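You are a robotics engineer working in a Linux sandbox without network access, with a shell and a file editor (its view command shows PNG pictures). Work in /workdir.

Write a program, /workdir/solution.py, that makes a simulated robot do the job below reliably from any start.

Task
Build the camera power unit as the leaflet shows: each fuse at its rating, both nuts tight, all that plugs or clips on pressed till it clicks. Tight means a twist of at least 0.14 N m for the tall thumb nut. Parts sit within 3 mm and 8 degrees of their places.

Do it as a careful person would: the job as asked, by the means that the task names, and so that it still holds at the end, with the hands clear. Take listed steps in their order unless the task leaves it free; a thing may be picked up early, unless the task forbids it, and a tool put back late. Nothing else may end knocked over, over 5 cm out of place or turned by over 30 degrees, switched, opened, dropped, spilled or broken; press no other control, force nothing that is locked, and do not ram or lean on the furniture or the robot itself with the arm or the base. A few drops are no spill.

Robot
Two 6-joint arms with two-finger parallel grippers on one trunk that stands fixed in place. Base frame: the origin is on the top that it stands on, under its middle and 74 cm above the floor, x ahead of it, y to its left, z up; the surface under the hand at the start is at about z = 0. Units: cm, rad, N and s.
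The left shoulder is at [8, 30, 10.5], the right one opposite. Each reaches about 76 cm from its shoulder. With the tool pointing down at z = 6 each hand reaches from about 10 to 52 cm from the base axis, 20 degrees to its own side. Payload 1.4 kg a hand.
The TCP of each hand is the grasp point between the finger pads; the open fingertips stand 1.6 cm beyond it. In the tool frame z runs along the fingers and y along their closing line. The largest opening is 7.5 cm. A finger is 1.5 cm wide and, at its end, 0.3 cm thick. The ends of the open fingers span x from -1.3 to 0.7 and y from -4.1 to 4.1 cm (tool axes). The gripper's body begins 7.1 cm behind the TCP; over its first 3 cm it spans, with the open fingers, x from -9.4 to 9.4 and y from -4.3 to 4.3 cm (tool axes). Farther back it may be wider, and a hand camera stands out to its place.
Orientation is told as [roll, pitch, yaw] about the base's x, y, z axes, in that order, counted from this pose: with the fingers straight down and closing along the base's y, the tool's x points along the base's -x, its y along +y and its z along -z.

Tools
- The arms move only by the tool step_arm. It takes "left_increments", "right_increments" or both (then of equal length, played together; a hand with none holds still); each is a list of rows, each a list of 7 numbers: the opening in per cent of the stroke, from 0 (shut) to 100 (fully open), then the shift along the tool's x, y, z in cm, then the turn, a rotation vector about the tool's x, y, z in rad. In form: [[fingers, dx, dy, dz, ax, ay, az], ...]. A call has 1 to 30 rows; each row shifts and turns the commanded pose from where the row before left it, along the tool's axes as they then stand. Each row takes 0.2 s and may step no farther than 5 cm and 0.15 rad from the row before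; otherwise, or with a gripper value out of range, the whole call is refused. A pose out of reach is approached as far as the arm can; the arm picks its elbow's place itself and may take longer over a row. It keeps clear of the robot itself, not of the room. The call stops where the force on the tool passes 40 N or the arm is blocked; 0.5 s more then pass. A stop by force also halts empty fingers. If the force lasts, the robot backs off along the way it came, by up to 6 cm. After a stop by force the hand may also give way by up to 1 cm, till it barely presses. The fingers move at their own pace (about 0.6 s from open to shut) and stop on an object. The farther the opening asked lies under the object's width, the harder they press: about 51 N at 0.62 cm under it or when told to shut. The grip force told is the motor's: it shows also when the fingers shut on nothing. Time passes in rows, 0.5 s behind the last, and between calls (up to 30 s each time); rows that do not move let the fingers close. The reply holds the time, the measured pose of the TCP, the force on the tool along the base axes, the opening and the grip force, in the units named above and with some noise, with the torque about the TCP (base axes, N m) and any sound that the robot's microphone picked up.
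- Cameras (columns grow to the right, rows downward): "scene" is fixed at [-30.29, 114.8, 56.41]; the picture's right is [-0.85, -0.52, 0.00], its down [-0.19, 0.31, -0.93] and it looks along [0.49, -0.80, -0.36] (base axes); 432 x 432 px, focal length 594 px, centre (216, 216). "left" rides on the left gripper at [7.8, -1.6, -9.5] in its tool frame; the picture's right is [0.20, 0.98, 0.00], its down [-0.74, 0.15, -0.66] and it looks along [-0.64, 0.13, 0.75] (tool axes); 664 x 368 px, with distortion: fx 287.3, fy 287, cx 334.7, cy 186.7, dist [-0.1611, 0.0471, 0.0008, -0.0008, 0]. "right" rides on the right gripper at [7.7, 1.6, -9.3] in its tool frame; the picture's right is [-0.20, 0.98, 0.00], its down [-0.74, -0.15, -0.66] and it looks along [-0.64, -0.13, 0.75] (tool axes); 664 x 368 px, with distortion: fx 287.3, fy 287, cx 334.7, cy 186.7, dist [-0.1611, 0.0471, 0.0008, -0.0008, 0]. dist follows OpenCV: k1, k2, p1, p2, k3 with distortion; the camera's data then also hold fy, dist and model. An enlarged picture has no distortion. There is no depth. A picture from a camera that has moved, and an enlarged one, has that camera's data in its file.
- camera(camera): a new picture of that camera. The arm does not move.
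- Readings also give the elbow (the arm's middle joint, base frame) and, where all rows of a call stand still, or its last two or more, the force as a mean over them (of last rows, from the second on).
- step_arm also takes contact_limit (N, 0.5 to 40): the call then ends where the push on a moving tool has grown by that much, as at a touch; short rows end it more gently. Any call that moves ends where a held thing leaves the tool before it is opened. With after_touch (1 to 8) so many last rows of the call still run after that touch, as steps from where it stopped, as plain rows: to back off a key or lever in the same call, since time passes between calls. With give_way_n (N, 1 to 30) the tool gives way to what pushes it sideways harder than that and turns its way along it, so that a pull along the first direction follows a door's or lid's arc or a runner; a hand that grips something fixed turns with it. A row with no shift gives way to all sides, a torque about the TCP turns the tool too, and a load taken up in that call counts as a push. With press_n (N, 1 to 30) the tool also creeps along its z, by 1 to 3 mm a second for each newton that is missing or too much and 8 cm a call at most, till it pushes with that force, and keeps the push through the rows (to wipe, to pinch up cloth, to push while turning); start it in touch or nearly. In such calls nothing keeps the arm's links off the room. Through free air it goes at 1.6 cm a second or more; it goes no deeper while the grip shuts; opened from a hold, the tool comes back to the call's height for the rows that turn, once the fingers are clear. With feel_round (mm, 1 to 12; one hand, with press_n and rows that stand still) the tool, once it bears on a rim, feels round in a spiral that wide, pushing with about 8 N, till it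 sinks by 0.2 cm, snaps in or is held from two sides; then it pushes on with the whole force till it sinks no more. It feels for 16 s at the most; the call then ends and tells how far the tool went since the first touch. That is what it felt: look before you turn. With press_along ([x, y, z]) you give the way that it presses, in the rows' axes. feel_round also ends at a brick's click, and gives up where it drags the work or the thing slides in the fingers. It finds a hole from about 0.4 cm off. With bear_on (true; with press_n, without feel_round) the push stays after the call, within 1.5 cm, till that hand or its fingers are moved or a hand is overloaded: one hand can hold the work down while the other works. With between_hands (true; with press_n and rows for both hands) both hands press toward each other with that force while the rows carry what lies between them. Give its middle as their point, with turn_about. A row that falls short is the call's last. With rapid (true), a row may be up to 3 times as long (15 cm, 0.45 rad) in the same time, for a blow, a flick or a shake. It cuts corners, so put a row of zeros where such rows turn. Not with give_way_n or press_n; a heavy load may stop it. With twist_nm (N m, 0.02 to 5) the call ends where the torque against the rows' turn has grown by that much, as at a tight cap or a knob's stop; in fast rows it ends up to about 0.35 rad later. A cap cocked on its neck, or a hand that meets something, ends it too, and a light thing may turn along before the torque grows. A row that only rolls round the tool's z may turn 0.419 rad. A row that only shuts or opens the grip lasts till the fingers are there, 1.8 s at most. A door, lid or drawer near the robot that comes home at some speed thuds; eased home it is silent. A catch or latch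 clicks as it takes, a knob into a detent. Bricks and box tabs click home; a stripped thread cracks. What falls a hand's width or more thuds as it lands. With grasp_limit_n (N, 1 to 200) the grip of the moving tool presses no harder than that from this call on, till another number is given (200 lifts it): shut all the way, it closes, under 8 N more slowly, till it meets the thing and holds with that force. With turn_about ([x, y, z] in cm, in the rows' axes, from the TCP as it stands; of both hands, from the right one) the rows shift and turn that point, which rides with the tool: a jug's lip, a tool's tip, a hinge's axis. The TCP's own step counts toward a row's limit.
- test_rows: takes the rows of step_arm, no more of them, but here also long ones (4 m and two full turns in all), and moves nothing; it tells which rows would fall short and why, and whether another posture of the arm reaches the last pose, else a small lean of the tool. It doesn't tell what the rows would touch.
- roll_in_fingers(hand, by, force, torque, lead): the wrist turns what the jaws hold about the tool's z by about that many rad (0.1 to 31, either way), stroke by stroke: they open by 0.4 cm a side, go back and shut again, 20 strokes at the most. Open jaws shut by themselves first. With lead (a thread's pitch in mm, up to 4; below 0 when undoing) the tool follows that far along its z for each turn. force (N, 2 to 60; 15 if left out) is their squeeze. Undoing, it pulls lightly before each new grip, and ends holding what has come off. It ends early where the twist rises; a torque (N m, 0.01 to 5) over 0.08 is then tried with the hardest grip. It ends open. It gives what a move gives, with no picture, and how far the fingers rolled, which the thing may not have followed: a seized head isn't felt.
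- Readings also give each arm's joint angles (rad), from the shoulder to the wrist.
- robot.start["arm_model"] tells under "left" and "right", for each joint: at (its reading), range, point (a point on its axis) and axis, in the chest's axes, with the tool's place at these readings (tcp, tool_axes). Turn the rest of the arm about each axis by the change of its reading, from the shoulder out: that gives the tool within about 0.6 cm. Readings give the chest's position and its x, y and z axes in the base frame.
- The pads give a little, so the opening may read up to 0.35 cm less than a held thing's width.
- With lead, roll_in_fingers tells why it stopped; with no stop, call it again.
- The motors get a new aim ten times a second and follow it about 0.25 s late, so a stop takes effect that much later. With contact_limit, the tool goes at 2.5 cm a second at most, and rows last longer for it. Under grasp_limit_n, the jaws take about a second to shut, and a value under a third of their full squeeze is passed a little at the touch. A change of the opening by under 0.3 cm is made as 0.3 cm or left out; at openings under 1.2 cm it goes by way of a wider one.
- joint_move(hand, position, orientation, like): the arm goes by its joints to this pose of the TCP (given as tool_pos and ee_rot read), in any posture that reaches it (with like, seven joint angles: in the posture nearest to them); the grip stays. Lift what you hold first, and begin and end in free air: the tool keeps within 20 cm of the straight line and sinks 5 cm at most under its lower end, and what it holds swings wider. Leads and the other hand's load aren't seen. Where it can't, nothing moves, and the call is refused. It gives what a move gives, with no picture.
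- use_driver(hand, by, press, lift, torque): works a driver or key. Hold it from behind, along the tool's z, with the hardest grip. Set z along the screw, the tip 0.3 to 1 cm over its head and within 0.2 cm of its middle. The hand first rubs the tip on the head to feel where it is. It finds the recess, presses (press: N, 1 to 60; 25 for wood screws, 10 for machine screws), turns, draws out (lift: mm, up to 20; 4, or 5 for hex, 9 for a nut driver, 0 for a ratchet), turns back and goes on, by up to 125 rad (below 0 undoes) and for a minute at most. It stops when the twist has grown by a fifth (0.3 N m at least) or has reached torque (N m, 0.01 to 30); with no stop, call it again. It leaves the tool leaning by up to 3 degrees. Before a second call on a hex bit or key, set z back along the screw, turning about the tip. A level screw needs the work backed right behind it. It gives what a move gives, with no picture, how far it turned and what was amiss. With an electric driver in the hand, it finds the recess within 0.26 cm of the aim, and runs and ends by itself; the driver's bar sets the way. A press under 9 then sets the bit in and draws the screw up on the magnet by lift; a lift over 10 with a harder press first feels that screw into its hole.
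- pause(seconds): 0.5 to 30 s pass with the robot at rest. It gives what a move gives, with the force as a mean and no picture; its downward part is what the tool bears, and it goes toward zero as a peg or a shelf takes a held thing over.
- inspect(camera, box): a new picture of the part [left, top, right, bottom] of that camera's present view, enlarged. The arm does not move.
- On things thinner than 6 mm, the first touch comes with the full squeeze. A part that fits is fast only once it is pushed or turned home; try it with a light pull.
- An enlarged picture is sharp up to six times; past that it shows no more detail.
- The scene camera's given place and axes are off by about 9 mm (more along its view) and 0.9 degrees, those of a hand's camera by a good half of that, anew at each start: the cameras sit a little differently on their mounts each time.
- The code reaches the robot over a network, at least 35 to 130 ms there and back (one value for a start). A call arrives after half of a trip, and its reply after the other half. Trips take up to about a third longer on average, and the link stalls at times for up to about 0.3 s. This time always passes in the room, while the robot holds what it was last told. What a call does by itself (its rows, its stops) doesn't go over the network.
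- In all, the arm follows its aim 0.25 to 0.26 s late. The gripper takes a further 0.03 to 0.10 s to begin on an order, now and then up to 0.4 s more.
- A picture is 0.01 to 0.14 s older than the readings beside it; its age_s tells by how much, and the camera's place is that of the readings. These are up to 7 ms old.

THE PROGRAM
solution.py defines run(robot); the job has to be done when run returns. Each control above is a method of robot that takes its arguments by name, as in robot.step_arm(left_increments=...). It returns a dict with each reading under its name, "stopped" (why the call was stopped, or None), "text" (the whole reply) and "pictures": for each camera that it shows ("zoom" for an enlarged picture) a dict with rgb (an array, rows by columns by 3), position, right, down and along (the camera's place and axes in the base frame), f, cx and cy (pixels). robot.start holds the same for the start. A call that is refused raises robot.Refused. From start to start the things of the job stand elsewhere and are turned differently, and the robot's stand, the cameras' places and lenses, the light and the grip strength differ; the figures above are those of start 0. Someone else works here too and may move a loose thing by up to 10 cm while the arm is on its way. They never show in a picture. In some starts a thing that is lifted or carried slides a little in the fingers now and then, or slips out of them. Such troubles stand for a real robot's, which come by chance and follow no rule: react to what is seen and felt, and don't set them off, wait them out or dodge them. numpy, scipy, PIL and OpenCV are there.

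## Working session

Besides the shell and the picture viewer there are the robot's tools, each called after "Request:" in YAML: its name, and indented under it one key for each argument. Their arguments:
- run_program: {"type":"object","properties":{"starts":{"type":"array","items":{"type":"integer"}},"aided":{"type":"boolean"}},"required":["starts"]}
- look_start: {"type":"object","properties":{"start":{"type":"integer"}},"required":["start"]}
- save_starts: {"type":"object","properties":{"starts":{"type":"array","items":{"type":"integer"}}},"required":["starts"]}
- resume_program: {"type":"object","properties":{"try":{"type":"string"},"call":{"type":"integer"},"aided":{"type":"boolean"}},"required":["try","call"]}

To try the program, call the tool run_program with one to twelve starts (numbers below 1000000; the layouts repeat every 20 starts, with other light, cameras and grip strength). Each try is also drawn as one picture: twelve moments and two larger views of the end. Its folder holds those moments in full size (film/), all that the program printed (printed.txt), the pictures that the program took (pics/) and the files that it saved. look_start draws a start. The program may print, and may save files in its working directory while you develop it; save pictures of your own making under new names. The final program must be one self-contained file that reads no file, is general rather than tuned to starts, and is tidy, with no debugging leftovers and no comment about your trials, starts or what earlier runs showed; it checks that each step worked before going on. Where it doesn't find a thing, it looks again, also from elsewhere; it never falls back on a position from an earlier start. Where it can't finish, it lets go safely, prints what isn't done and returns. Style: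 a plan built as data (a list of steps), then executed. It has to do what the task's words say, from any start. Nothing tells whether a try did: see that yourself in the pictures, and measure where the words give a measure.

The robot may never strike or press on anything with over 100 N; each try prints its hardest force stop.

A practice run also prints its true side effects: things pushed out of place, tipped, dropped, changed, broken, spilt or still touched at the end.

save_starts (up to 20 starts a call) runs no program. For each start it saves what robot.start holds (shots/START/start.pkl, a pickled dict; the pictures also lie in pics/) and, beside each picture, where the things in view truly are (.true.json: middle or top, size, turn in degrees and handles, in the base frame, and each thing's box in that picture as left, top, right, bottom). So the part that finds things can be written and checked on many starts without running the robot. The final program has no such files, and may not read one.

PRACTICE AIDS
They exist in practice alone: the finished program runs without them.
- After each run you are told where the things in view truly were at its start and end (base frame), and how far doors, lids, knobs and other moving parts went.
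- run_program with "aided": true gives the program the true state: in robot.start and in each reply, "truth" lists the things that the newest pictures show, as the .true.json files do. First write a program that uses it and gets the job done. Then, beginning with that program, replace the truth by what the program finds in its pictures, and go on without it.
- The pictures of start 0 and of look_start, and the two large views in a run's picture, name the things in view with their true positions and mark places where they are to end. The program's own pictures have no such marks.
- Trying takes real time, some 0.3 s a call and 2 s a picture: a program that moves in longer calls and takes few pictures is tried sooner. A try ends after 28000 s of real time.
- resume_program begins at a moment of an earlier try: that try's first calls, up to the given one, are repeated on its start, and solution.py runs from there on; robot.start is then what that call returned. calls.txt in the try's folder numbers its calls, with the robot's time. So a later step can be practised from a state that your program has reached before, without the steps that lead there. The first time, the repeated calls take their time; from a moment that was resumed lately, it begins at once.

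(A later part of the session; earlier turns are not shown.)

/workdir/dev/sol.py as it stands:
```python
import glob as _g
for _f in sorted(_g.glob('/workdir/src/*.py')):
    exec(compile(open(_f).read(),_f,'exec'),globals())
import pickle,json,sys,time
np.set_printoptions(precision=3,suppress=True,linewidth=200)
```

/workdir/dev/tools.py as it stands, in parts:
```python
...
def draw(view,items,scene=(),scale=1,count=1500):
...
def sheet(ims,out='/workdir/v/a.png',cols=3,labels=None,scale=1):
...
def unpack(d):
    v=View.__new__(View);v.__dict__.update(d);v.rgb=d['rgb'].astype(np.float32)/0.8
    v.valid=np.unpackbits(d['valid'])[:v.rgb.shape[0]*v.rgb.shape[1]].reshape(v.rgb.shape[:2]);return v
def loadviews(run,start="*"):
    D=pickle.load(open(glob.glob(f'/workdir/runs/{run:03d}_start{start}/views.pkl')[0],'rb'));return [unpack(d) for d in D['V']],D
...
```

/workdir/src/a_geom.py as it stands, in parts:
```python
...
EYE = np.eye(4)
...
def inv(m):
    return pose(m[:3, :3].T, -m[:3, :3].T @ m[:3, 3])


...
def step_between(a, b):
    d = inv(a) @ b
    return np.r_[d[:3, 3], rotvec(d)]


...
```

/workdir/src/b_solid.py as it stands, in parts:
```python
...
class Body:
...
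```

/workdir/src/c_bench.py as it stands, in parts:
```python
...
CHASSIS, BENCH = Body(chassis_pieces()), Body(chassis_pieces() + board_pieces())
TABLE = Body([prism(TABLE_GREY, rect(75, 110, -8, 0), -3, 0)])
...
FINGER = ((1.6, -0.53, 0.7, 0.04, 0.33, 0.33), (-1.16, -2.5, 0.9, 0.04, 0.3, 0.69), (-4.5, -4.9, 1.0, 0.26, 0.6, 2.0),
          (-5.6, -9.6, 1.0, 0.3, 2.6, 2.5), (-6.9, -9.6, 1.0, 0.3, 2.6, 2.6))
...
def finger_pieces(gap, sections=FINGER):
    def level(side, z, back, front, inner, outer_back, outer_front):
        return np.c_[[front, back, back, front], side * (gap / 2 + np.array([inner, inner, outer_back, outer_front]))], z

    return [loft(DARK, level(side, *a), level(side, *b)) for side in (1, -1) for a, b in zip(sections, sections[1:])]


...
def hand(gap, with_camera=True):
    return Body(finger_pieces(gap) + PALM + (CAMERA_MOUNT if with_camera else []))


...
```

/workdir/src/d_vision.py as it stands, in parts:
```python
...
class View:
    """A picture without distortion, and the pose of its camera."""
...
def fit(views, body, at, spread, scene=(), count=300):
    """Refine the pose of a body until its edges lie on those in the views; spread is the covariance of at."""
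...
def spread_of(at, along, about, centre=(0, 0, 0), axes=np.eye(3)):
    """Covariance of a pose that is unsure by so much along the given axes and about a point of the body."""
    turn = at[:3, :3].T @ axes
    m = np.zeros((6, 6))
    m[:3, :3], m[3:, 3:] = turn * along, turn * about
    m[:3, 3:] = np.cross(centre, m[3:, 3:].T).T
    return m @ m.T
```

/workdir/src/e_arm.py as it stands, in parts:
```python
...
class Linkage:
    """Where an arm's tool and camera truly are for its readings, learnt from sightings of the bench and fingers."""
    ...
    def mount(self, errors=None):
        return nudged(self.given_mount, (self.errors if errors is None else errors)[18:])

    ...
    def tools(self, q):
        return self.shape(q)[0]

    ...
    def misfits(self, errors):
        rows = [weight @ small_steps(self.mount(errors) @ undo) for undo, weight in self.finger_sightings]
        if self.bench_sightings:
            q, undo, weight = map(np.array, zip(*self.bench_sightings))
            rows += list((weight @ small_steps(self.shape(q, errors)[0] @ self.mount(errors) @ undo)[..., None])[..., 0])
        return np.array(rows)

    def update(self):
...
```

```bash
cd /workdir/dev; rm -f ../v/*.png; grep -v '^ ' ../runs/012*/printed.txt | head -70; cat > show.py <<'E'
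from tools import *
V,D=loadviews(12)
L={}
for s,d in D['link'].items():
    L[s]=Linkage.__new__(Linkage);L[s].__dict__.update(d)
ims=[]
for i in (0,1,71,72,73,74):
    v=V[i];ims.append(draw(v,[(BENCH,EYE)],[(TABLE,EYE),(hand(round(v.gap,1),False),v.at@inv(L[v.side].mount()))],1,4000))
sheet(ims,'/workdir/v/m.png',2)
E
python3 show.py
```

```text
../runs/012_start0/printed.txt:left 0.3910799032777502 993 [-29.574  21.126  10.51 ] 2.925649404525757
../runs/012_start0/printed.txt:Traceback (most recent call last):
../runs/012_start0/printed.txt:<run_path>.Trouble: the chassis was not found
../runs/012_start7/printed.txt:left 0.34058675523372434 847 [-29.349  26.928  10.49 ] 3.3513128757476807
../runs/012_start7/printed.txt:right 0.2979810708923392 1082 [-30.634 -35.087  10.49 ] 8.92007851600647
../runs/012_start7/printed.txt:left 552 True 0.41 1010 [ 0.137  0.023 -0.542  0.01  -0.023 -0.009] lag [-0.038 -0.062 -0.122  0.    -0.006  0.004] 14
../runs/012_start7/printed.txt:left 538 True 0.41 1034 [ 1.046 -0.056 -0.354 -0.005 -0.    -0.012] lag [-0.006 -0.012 -0.11  -0.006 -0.    -0.004] 18
../runs/012_start7/printed.txt:left 553 True 0.37 891 [-0.026  0.072 -0.148  0.001  0.    -0.001] lag [-0.08  -0.077 -0.145  0.001  0.004 -0.   ] 21
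../runs/012_start7/printed.txt:left 561 True 0.41 935 [ 0.046  0.046 -0.027  0.003 -0.004  0.003] lag [-0.049  0.    -0.202 -0.     0.003 -0.   ] 23
../runs/012_start7/printed.txt:fingers 0.33780595647828077 [-0.18  -0.085  0.169 -0.     0.015 -0.002]
../runs/012_start7/printed.txt:left 594 True 0.47 1161 [-0.124  0.15   0.112  0.003  0.004  0.008] lag [ 0.073  0.128 -0.098 -0.     0.003 -0.006] 26
../runs/012_start7/printed.txt:left 577 True 0.38 1007 [-0.064  0.283  0.122  0.005  0.    -0.002] lag [ 0.029 -0.095 -0.09  -0.002 -0.006 -0.009] 30
../runs/012_start7/printed.txt:fingers 0.3930197051263561 [-0.048 -0.01   0.028 -0.002  0.006 -0.001]
../runs/012_start7/printed.txt:[-1.479 -0.059  0.128 -0.001 -0.011  0.022  0.     0.018  0.001 -0.024  0.005  0.034  0.    -0.006  0.003  0.003  0.001  0.022  0.435 -0.178 -1.181 -0.014 -0.006 -0.   ]
../runs/012_start7/printed.txt:right 439 True 0.47 1049 [ 0.428 -0.162  0.205  0.016 -0.013  0.001] lag [-0.005 -0.025 -0.042  0.007 -0.002  0.006] 36
../runs/012_start7/printed.txt:right 459 True 0.41 990 [-0.017 -0.47  -0.2   -0.005  0.006  0.004] lag [-0.004 -0.096 -0.001  0.004  0.002 -0.005] 38
../runs/012_start7/printed.txt:right 458 True 0.39 923 [-0.129  0.114  0.183  0.009 -0.    -0.007] lag [ 0.139 -0.18   0.02  -0.001 -0.004  0.01 ] 42
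../runs/012_start7/printed.txt:right 433 True 0.37 1121 [ 0.156  0.054  0.057  0.005  0.002 -0.002] lag [-0.026  0.024  0.033 -0.001  0.005  0.004] 44
../runs/012_start7/printed.txt:fingers 0.3990262455827891 [-0.254 -0.028  0.197  0.003  0.011  0.005]
../runs/012_start7/printed.txt:right 425 True 0.43 1079 [ 0.128  0.21   0.186  0.005 -0.    -0.007] lag [-0.117  0.096 -0.042  0.004  0.001 -0.006] 47
../runs/012_start7/printed.txt:right 438 True 0.42 1070 [-0.001  0.08   0.136  0.003 -0.    -0.003] lag [ 0.225  0.146  0.069  0.004 -0.002 -0.009] 50
../runs/012_start7/printed.txt:fingers 0.38494164961590277 [-0.106 -0.011  0.034  0.001  0.007  0.003]
../runs/012_start7/printed.txt:[ 0.023  2.016  0.188  0.002 -0.012  0.028  0.     0.026 -0.004 -0.002 -0.023  0.039  0.     0.    -0.002  0.013  0.008  0.013 -0.536 -0.267 -0.498 -0.003  0.005  0.01 ]
../runs/012_start7/printed.txt:chassis [36.631  3.094 -0.562]
../runs/012_start7/printed.txt:True 0.41 393 [ 0.325  0.052 -0.607 -0.008  0.002 -0.005]
../runs/012_start7/printed.txt:True 0.42 207 [ 0.102  0.148 -0.555  0.002 -0.005  0.003]
../runs/012_start7/printed.txt:True 0.42 1102 [ 0.003  0.079  0.17   0.001 -0.004  0.002]
../runs/012_start7/printed.txt:True 0.46 581 [ 0.39  -0.117 -0.097 -0.006 -0.004 -0.008]
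../runs/012_start7/printed.txt:True 0.44 814 [ 0.386 -0.036 -0.061 -0.006 -0.008 -0.005]
../runs/012_start7/printed.txt:True 0.49 460 [-0.042  0.222 -0.138  0.02  -0.002 -0.003]
../runs/012_start7/printed.txt:True 0.38 320 [ 0.069 -0.024  0.179 -0.     0.001  0.004]
../runs/012_start7/printed.txt:False 0.63 30 [0. 0. 0. 0. 0. 0.]
../runs/012_start7/printed.txt:True 0.4 263 [-0.205 -0.175 -0.009 -0.004  0.008  0.004]
../runs/012_start7/printed.txt:True 0.46 1029 [-0.217 -0.192 -0.112  0.     0.     0.001]
../runs/012_start7/printed.txt:False 0.19 379 [0. 0. 0. 0. 0. 0.]
../runs/012_start7/printed.txt:True 0.35 910 [ 0.215 -0.279 -0.083  0.004 -0.002  0.008]
../runs/012_start7/printed.txt:True 0.35 890 [ 0.106 -0.142  0.431 -0.002  0.001  0.004]
../runs/012_start7/printed.txt:True 0.32 871 [-0.145  0.098  0.319 -0.001 -0.001  0.   ]
../runs/012_start7/printed.txt:True 0.39 1227 [ 0.004 -0.069  0.298  0.    -0.003 -0.003]
../runs/012_start7/printed.txt:True 0.41 990 [0.063 0.043 0.174 0.003 0.    0.002]
../runs/012_start7/printed.txt:supply module 114 126.8
../runs/012_start7/printed.txt:purple blade fuse 117 129.4
../runs/012_start7/printed.txt:terminal block 125 139.4
../runs/012_start7/printed.txt:red blade fuse 127 140.8
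../runs/012_start7/printed.txt:terminal block 137 153.2
../runs/012_start7/printed.txt:grey blade fuse 139 155.4
../runs/012_start7/printed.txt:terminal block 148 165.4
../runs/012_start7/printed.txt:orange blade fuse 151 169.2
../runs/012_start7/printed.txt:terminal block 162 181.1
../runs/012_start7/printed.txt:tall thumb nut 172 193.2
../runs/012_start7/printed.txt:tall thumb nut 179 201.4
../runs/012_start7/printed.txt:True 0.32 219 [ 0.386  0.311  0.382  0.003 -0.006  0.003]
../runs/012_start7/printed.txt:True 0.49 796 [-0.187 -0.076 -0.022  0.002  0.001 -0.001]
../runs/012_start7/printed.txt:True 0.47 194 [-0.118  0.273 -0.556  0.002 -0.009 -0.003]
../runs/012_start7/printed.txt:True 0.61 114 [-0.294  0.119 -0.323 -0.003  0.003  0.001]
../runs/012_start7/printed.txt:True 0.34 762 [ 0.087  0.028  0.022  0.009 -0.002  0.006]
../runs/012_start7/printed.txt:True 0.49 187 [-0.24   0.176 -0.103  0.005 -0.008 -0.001]
../runs/012_start7/printed.txt:True 0.42 792 [-0.015  0.062  0.026  0.004 -0.001 -0.   ]
../runs/012_start7/printed.txt:True 0.39 1031 [-0.065  0.049  0.288 -0.001  0.005  0.001]
../runs/012_start7/printed.txt:True 0.4 914 [-0.026  0.163  0.12   0.003  0.     0.007]
../runs/012_start7/printed.txt:True 0.42 916 [-0.145 -0.083 -0.029  0.003 -0.001 -0.001]
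../runs/012_start7/printed.txt:True 0.52 858 [ 0.062  0.012  0.082 -0.004 -0.001  0.002]
../runs/012_start7/printed.txt:True 0.45 957 [-0.012  0.037  0.092 -0.001  0.001  0.002]
../runs/012_start7/printed.txt:True 0.45 915 [ 0.038  0.038  0.091  0.002 -0.002 -0.   ]
../runs/012_start7/printed.txt:standby block battery 232 259.0
../runs/012_start7/printed.txt:fuse guard 242 271.5
../runs/012_start7/printed.txt:plug-in relay 252 284.1
../runs/012_start7/printed.txt:round buzzer 263 295.8
../runs/012_start7/printed.txt:tamper contact 273 307.4
../runs/012_start7/printed.txt:battery clip 281 316.2
```

View /workdir/v/m.png

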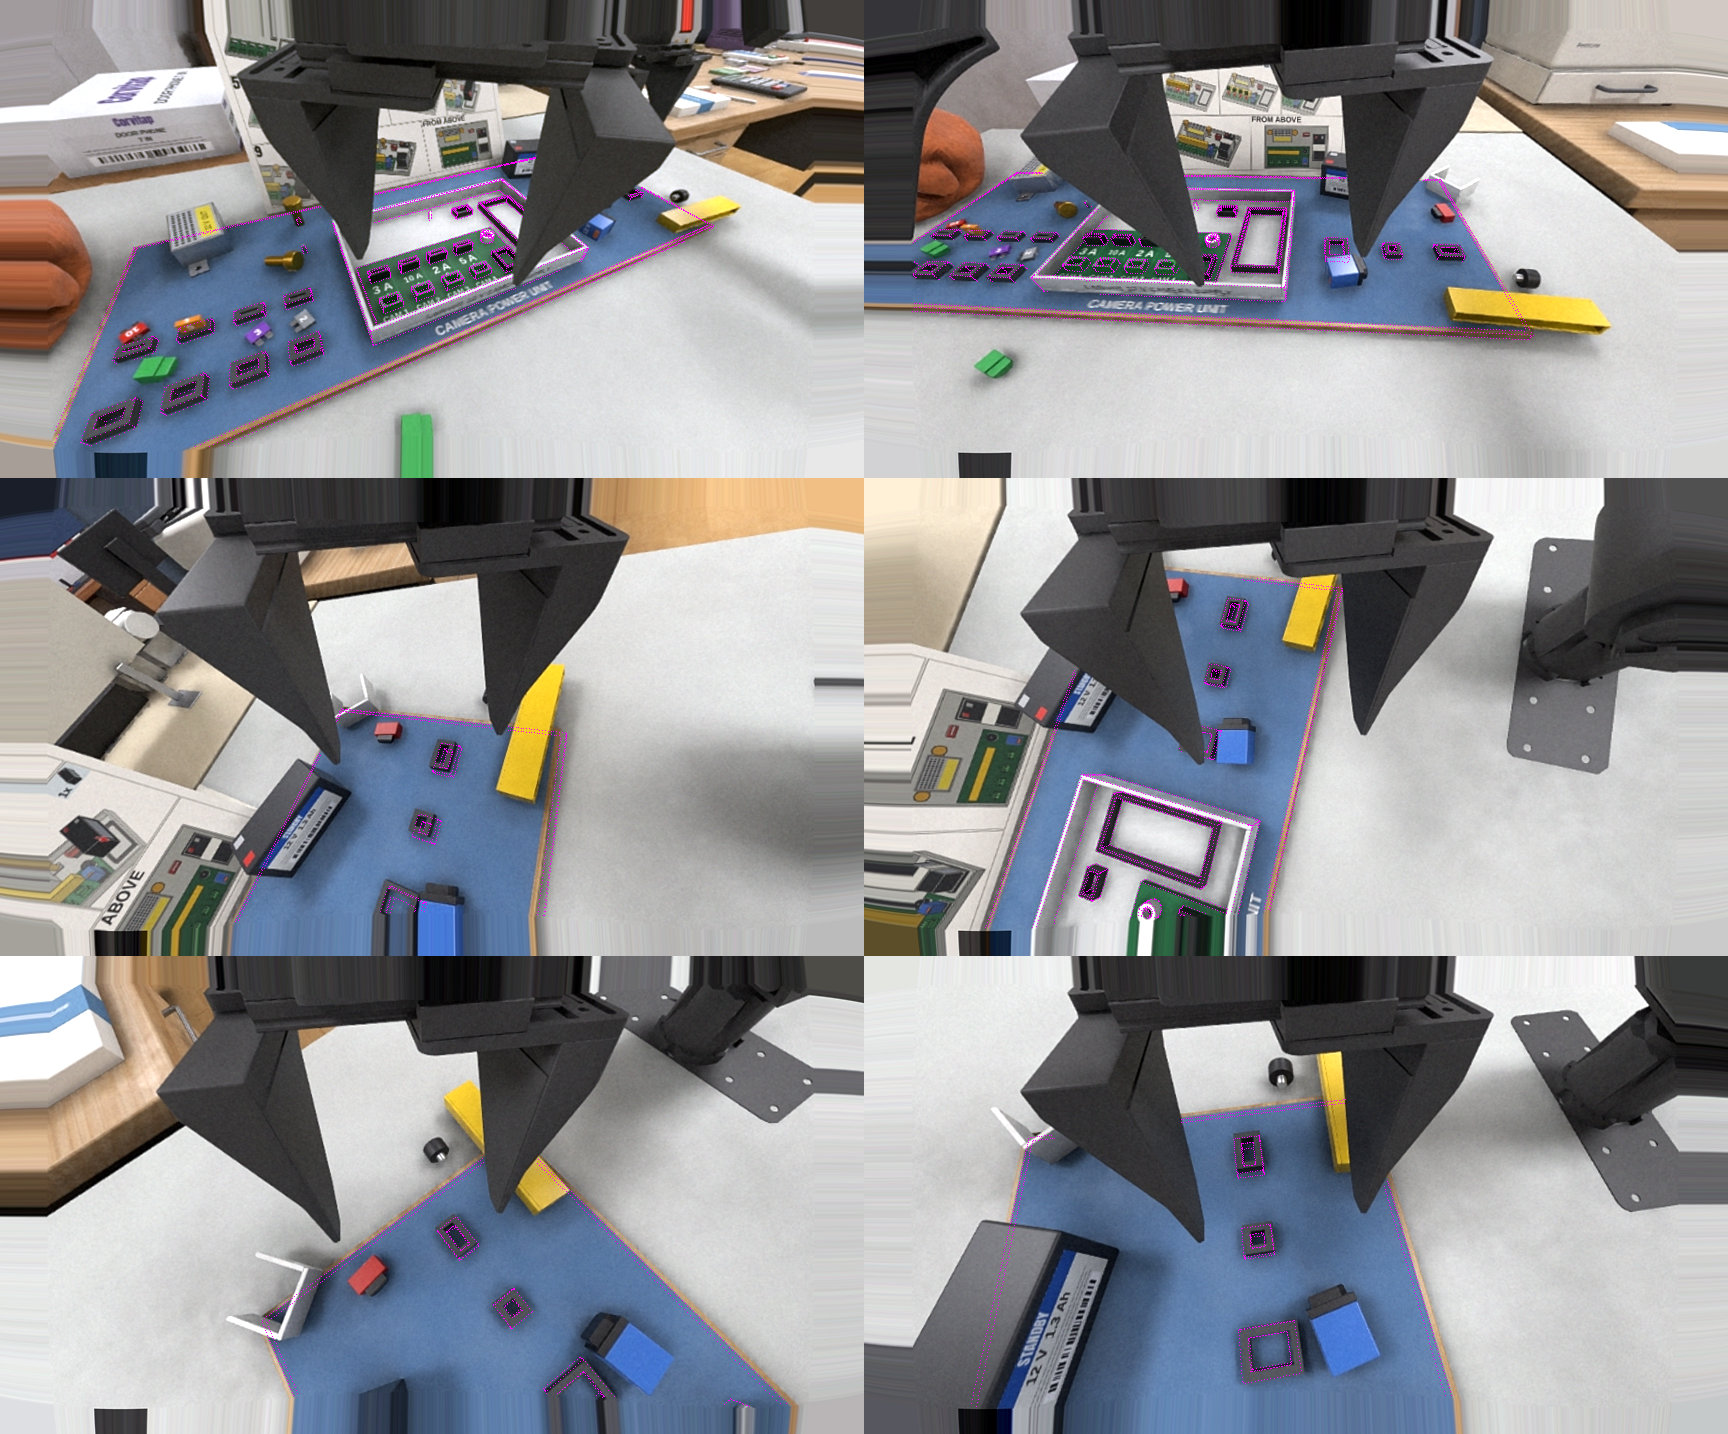

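```bash
cd /workdir/dev; rm -f ../v/*.png; cat > show.py <<'E'
from tools import *
V,D=loadviews(12)
L={}
for s,d in D['link'].items():
    l=L[s]=Linkage.__new__(Linkage);l.__dict__.update(d);e0=l.errors.copy()
    l.finger_sightings=[];l.update();l.update()
    print(s,'with',e0[18:],'without',l.errors[18:],'sd',np.sqrt(np.diag(l.spread))[18:],'roll',e0[11],l.errors[11])
    print('chi',np.round((l.misfits(l.errors)**2).sum(1)))
ims=[]
body=Body(finger_pieces(7.5,FINGER[:3]))
for v in V:
    if v.tag=='fingers':
        v.own=[];v.at=L[v.side].mount();print(v.gap)
        f=max((fit([v],body,EYE,spread_of(EYE,0.15,0.015)) for _ in range(4)),key=lambda f:f.support);print(v.side,f.support,step_between(EYE,f.at),np.sqrt(np.diag(f.spread)))
        v.rgb=v.rgb*1.6
        ims.append(draw(v,[(body,f.at)],[],1,600))
sheet(ims,'/workdir/v/m.png',2,scale=1.4)
E
python3 - <<'E'
s=open('/workdir/dev/tools.py').read()
s=s.replace("v=View.__new__(View);v.__dict__.update(d)","v=View.__new__(View);v.own=[];v.__dict__.update(d)")
open('/workdir/dev/tools.py','w').write(s)
E
python3 show.py
```

```text
left with [ 0.39  -0.093 -1.129 -0.007 -0.001  0.   ] without [ 0.382 -0.064 -1.022 -0.005 -0.     0.001] sd [0.179 0.041 0.032 0.001 0.009 0.01 ] roll 0.03885637868289033 0.03822270129473264
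chi [ 7. 28. 21.  5.  6. 16.  2. 32. 70. 12. 26. 36. 32.  7. 75. 25. 21. 17. 11.  6.  2.]
right with [-0.504 -0.194 -0.438 -0.     0.002  0.01 ] without [-0.5   -0.104 -0.386  0.001  0.001  0.01 ] sd [0.174 0.049 0.039 0.001 0.009 0.01 ] roll 0.036391025398718746 0.037283917109517874
chi [  4.   2.   4.   3.   7.   6.   4. 100.   8.  94.  55.   4.  35.   5.   4.   5.  13.   3.   2.   2.]
7.52
left 0.35211599159346585 [-0.087  0.031  0.097 -0.003  0.022 -0.005] [0.01  0.006 0.017 0.002 0.004 0.003]
7.52
left 0.44354465953923444 [-0.087  0.032  0.098 -0.005  0.024 -0.005] [0.009 0.005 0.017 0.001 0.003 0.002]
7.52
right 0.422274405740396 [-0.159 -0.055  0.002  0.005  0.02   0.008] [0.008 0.006 0.016 0.002 0.003 0.003]
7.52
right 0.4203848028023852 [-0.15  -0.055 -0.001  0.004  0.025  0.008] [0.008 0.005 0.015 0.001 0.003 0.002]
```

View /workdir/v/m.png

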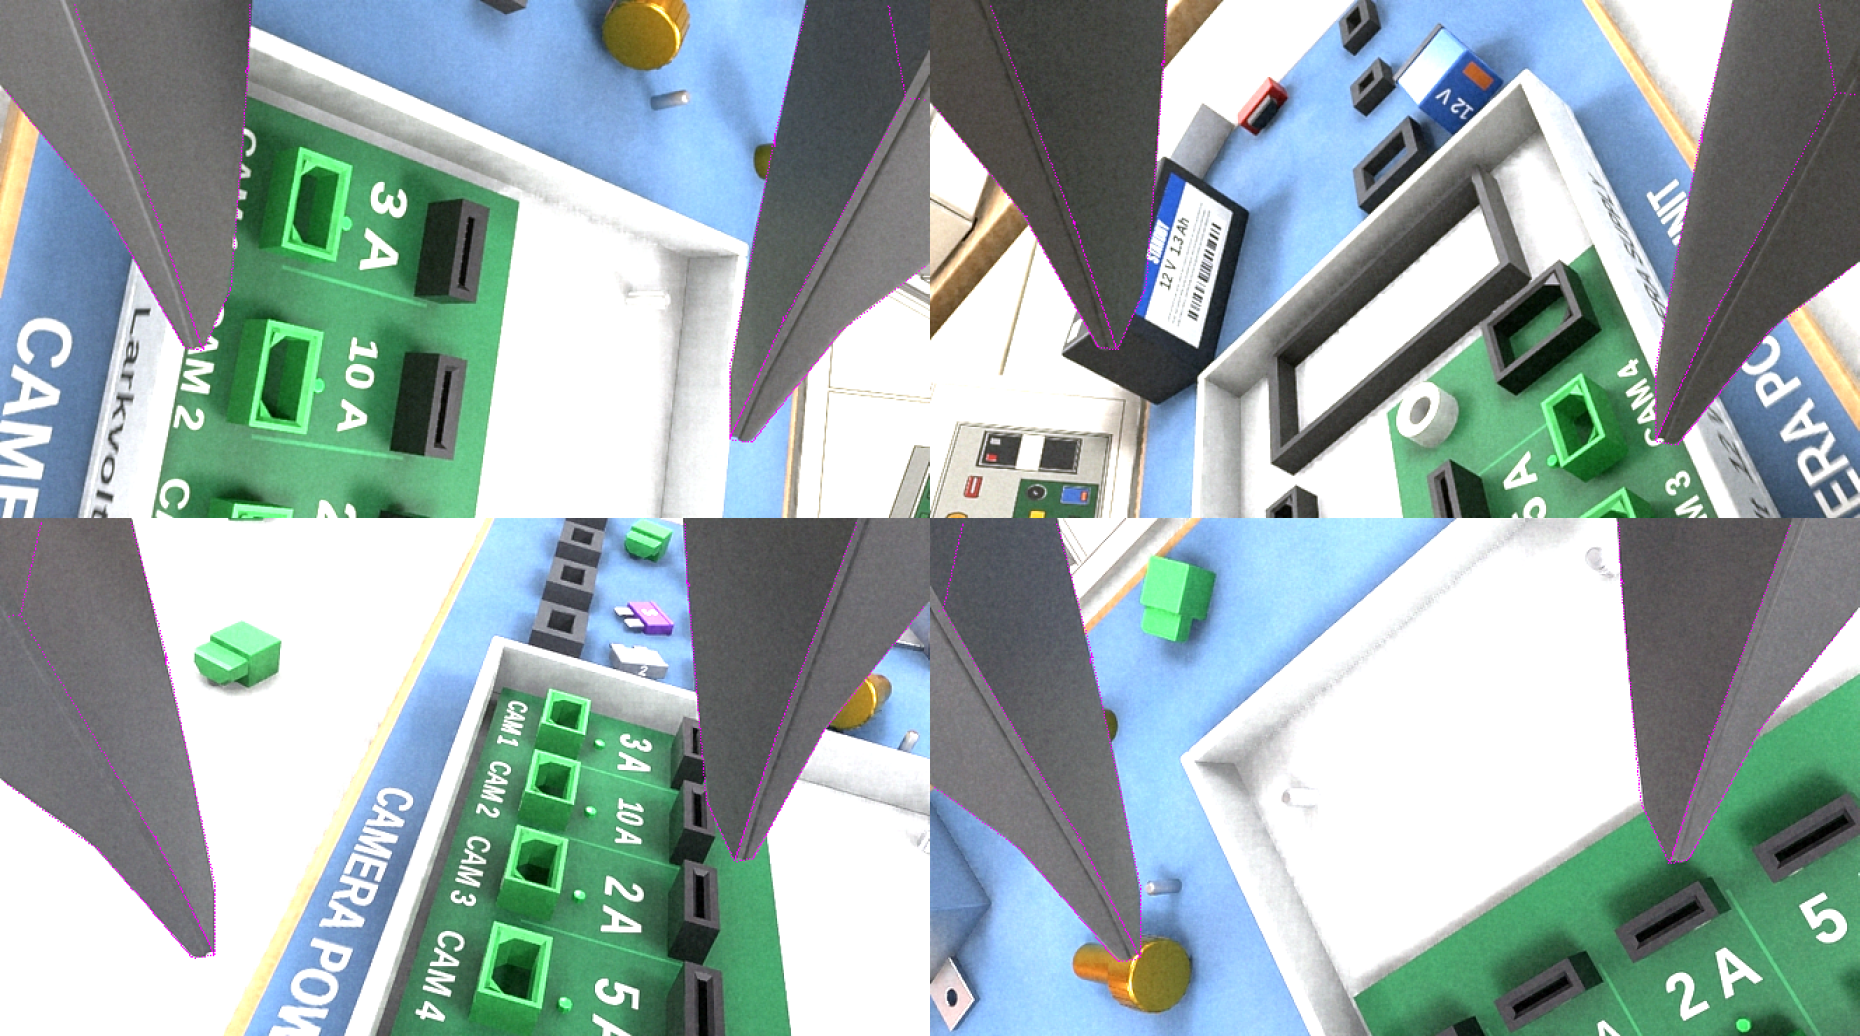

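```bash
cd /workdir && ls -la . src dev && wc -l src/*.py
```

```text
.:
total 92
drwxr-xr-x  9 agent agent  4096 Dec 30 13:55 .
drwxr-xr-x 22 root  root   4096 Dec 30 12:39 ..
drwxr-xr-x  3 agent agent  4096 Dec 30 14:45 dev
drwxr-xr-x  2 agent agent  4096 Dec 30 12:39 pics
drwxr-xr-x 14 agent agent  4096 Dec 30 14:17 runs
drwxr-xr-x 22 agent agent  4096 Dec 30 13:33 shots
-rw-r--r--  1 agent agent 52565 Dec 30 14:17 solution.py
drwxr-xr-x  2 agent agent  4096 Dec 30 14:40 src
drwxr-xr-x  3 agent agent  4096 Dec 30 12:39 start0
drwxr-xr-x  2 agent agent  4096 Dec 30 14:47 v

dev:
total 561988
drwxr-xr-x 3 agent agent      4096 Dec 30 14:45 .
drwxr-xr-x 9 agent agent      4096 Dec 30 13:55 ..
drwxr-xr-x 2 agent agent      4096 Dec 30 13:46 __pycache__
-rw-r--r-- 1 agent agent      1205 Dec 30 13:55 armerr.py
-rw-r--r-- 1 agent agent       735 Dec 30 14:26 armfit.py
-rw-r--r-- 1 agent agent     23954 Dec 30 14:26 bench.pkl
-rw-r--r-- 1 agent agent       304 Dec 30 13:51 build.py
-rw-r--r-- 1 agent agent      3238 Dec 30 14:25 cal_bench.py
-rw-r--r-- 1 agent agent      2576 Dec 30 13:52 cal_chassis.py
-rw-r--r-- 1 agent agent      1711 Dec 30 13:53 cal_chassis2.py
-rw-r--r-- 1 agent agent      2021 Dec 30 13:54 cal_chassis3.py
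-rw-r--r-- 1 agent agent      1398 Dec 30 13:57 cal_finger.py
-rw-r--r-- 1 agent agent      2548 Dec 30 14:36 cal_parts.py
-rw-r--r-- 1 agent agent     59306 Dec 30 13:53 chassis.pkl
-rw-r--r-- 1 agent agent     61375 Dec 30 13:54 chassis2.pkl
-rw-r--r-- 1 agent agent     61315 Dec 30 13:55 chassis3.pkl
-rw-r--r-- 1 agent agent      2492 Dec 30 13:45 ex.py
-rw-r--r-- 1 agent agent      1705 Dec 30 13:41 kin.py
-rw-r--r-- 1 agent agent      4070 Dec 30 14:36 models.py
-rw-r--r-- 1 agent agent       712 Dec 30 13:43 mont.py
-rw-r--r-- 1 agent agent 287570484 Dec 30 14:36 obs.pkl
-rw-r--r-- 1 agent agent 287570484 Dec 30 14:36 obs0.pkl
-rw-r--r-- 1 agent agent      2514 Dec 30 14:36 parts.json
-rw-r--r-- 1 agent agent      2484 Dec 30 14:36 parts0.json
-rw-r--r-- 1 agent agent       561 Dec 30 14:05 poses.py
-rw-r--r-- 1 agent agent      4183 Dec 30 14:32 poses12.pkl
-rw-r--r-- 1 agent agent       803 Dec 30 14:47 show.py
-rw-r--r-- 1 agent agent       210 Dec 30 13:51 sol.py
-rw-r--r-- 1 agent agent      5933 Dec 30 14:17 t_collect.py
-rw-r--r-- 1 agent agent      1117 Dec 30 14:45 t_find.py
-rw-r--r-- 1 agent agent      1668 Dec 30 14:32 t_rec.py
-rw-r--r-- 1 agent agent      7087 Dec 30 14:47 tools.py

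src:
total 100
drwxr-xr-x 2 agent agent  4096 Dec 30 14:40 .
drwxr-xr-x 9 agent agent  4096 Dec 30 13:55 ..
-rw-r--r-- 1 agent agent  3471 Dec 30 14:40 a_geom.py
-rw-r--r-- 1 agent agent  8691 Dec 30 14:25 b_solid.py
-rw-r--r-- 1 agent agent  5032 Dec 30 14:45 c_bench.py
-rw-r--r-- 1 agent agent  5370 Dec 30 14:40 c_parts.py
-rw-r--r-- 1 agent agent 11143 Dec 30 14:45 d_vision.py
-rw-r--r-- 1 agent agent  8922 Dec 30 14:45 d_vision2.py
-rw-r--r-- 1 agent agent  6021 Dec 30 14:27 e_arm.py
-rw-r--r-- 1 agent agent 12698 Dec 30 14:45 f_move.py
-rw-r--r-- 1 agent agent  9389 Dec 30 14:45 g_scene.py
  126 src/a_geom.py
  170 src/b_solid.py
   89 src/c_bench.py
   73 src/c_parts.py
  201 src/d_vision.py
  151 src/d_vision2.py
  122 src/e_arm.py
  229 src/f_move.py
  160 src/g_scene.py
 1321 total
```

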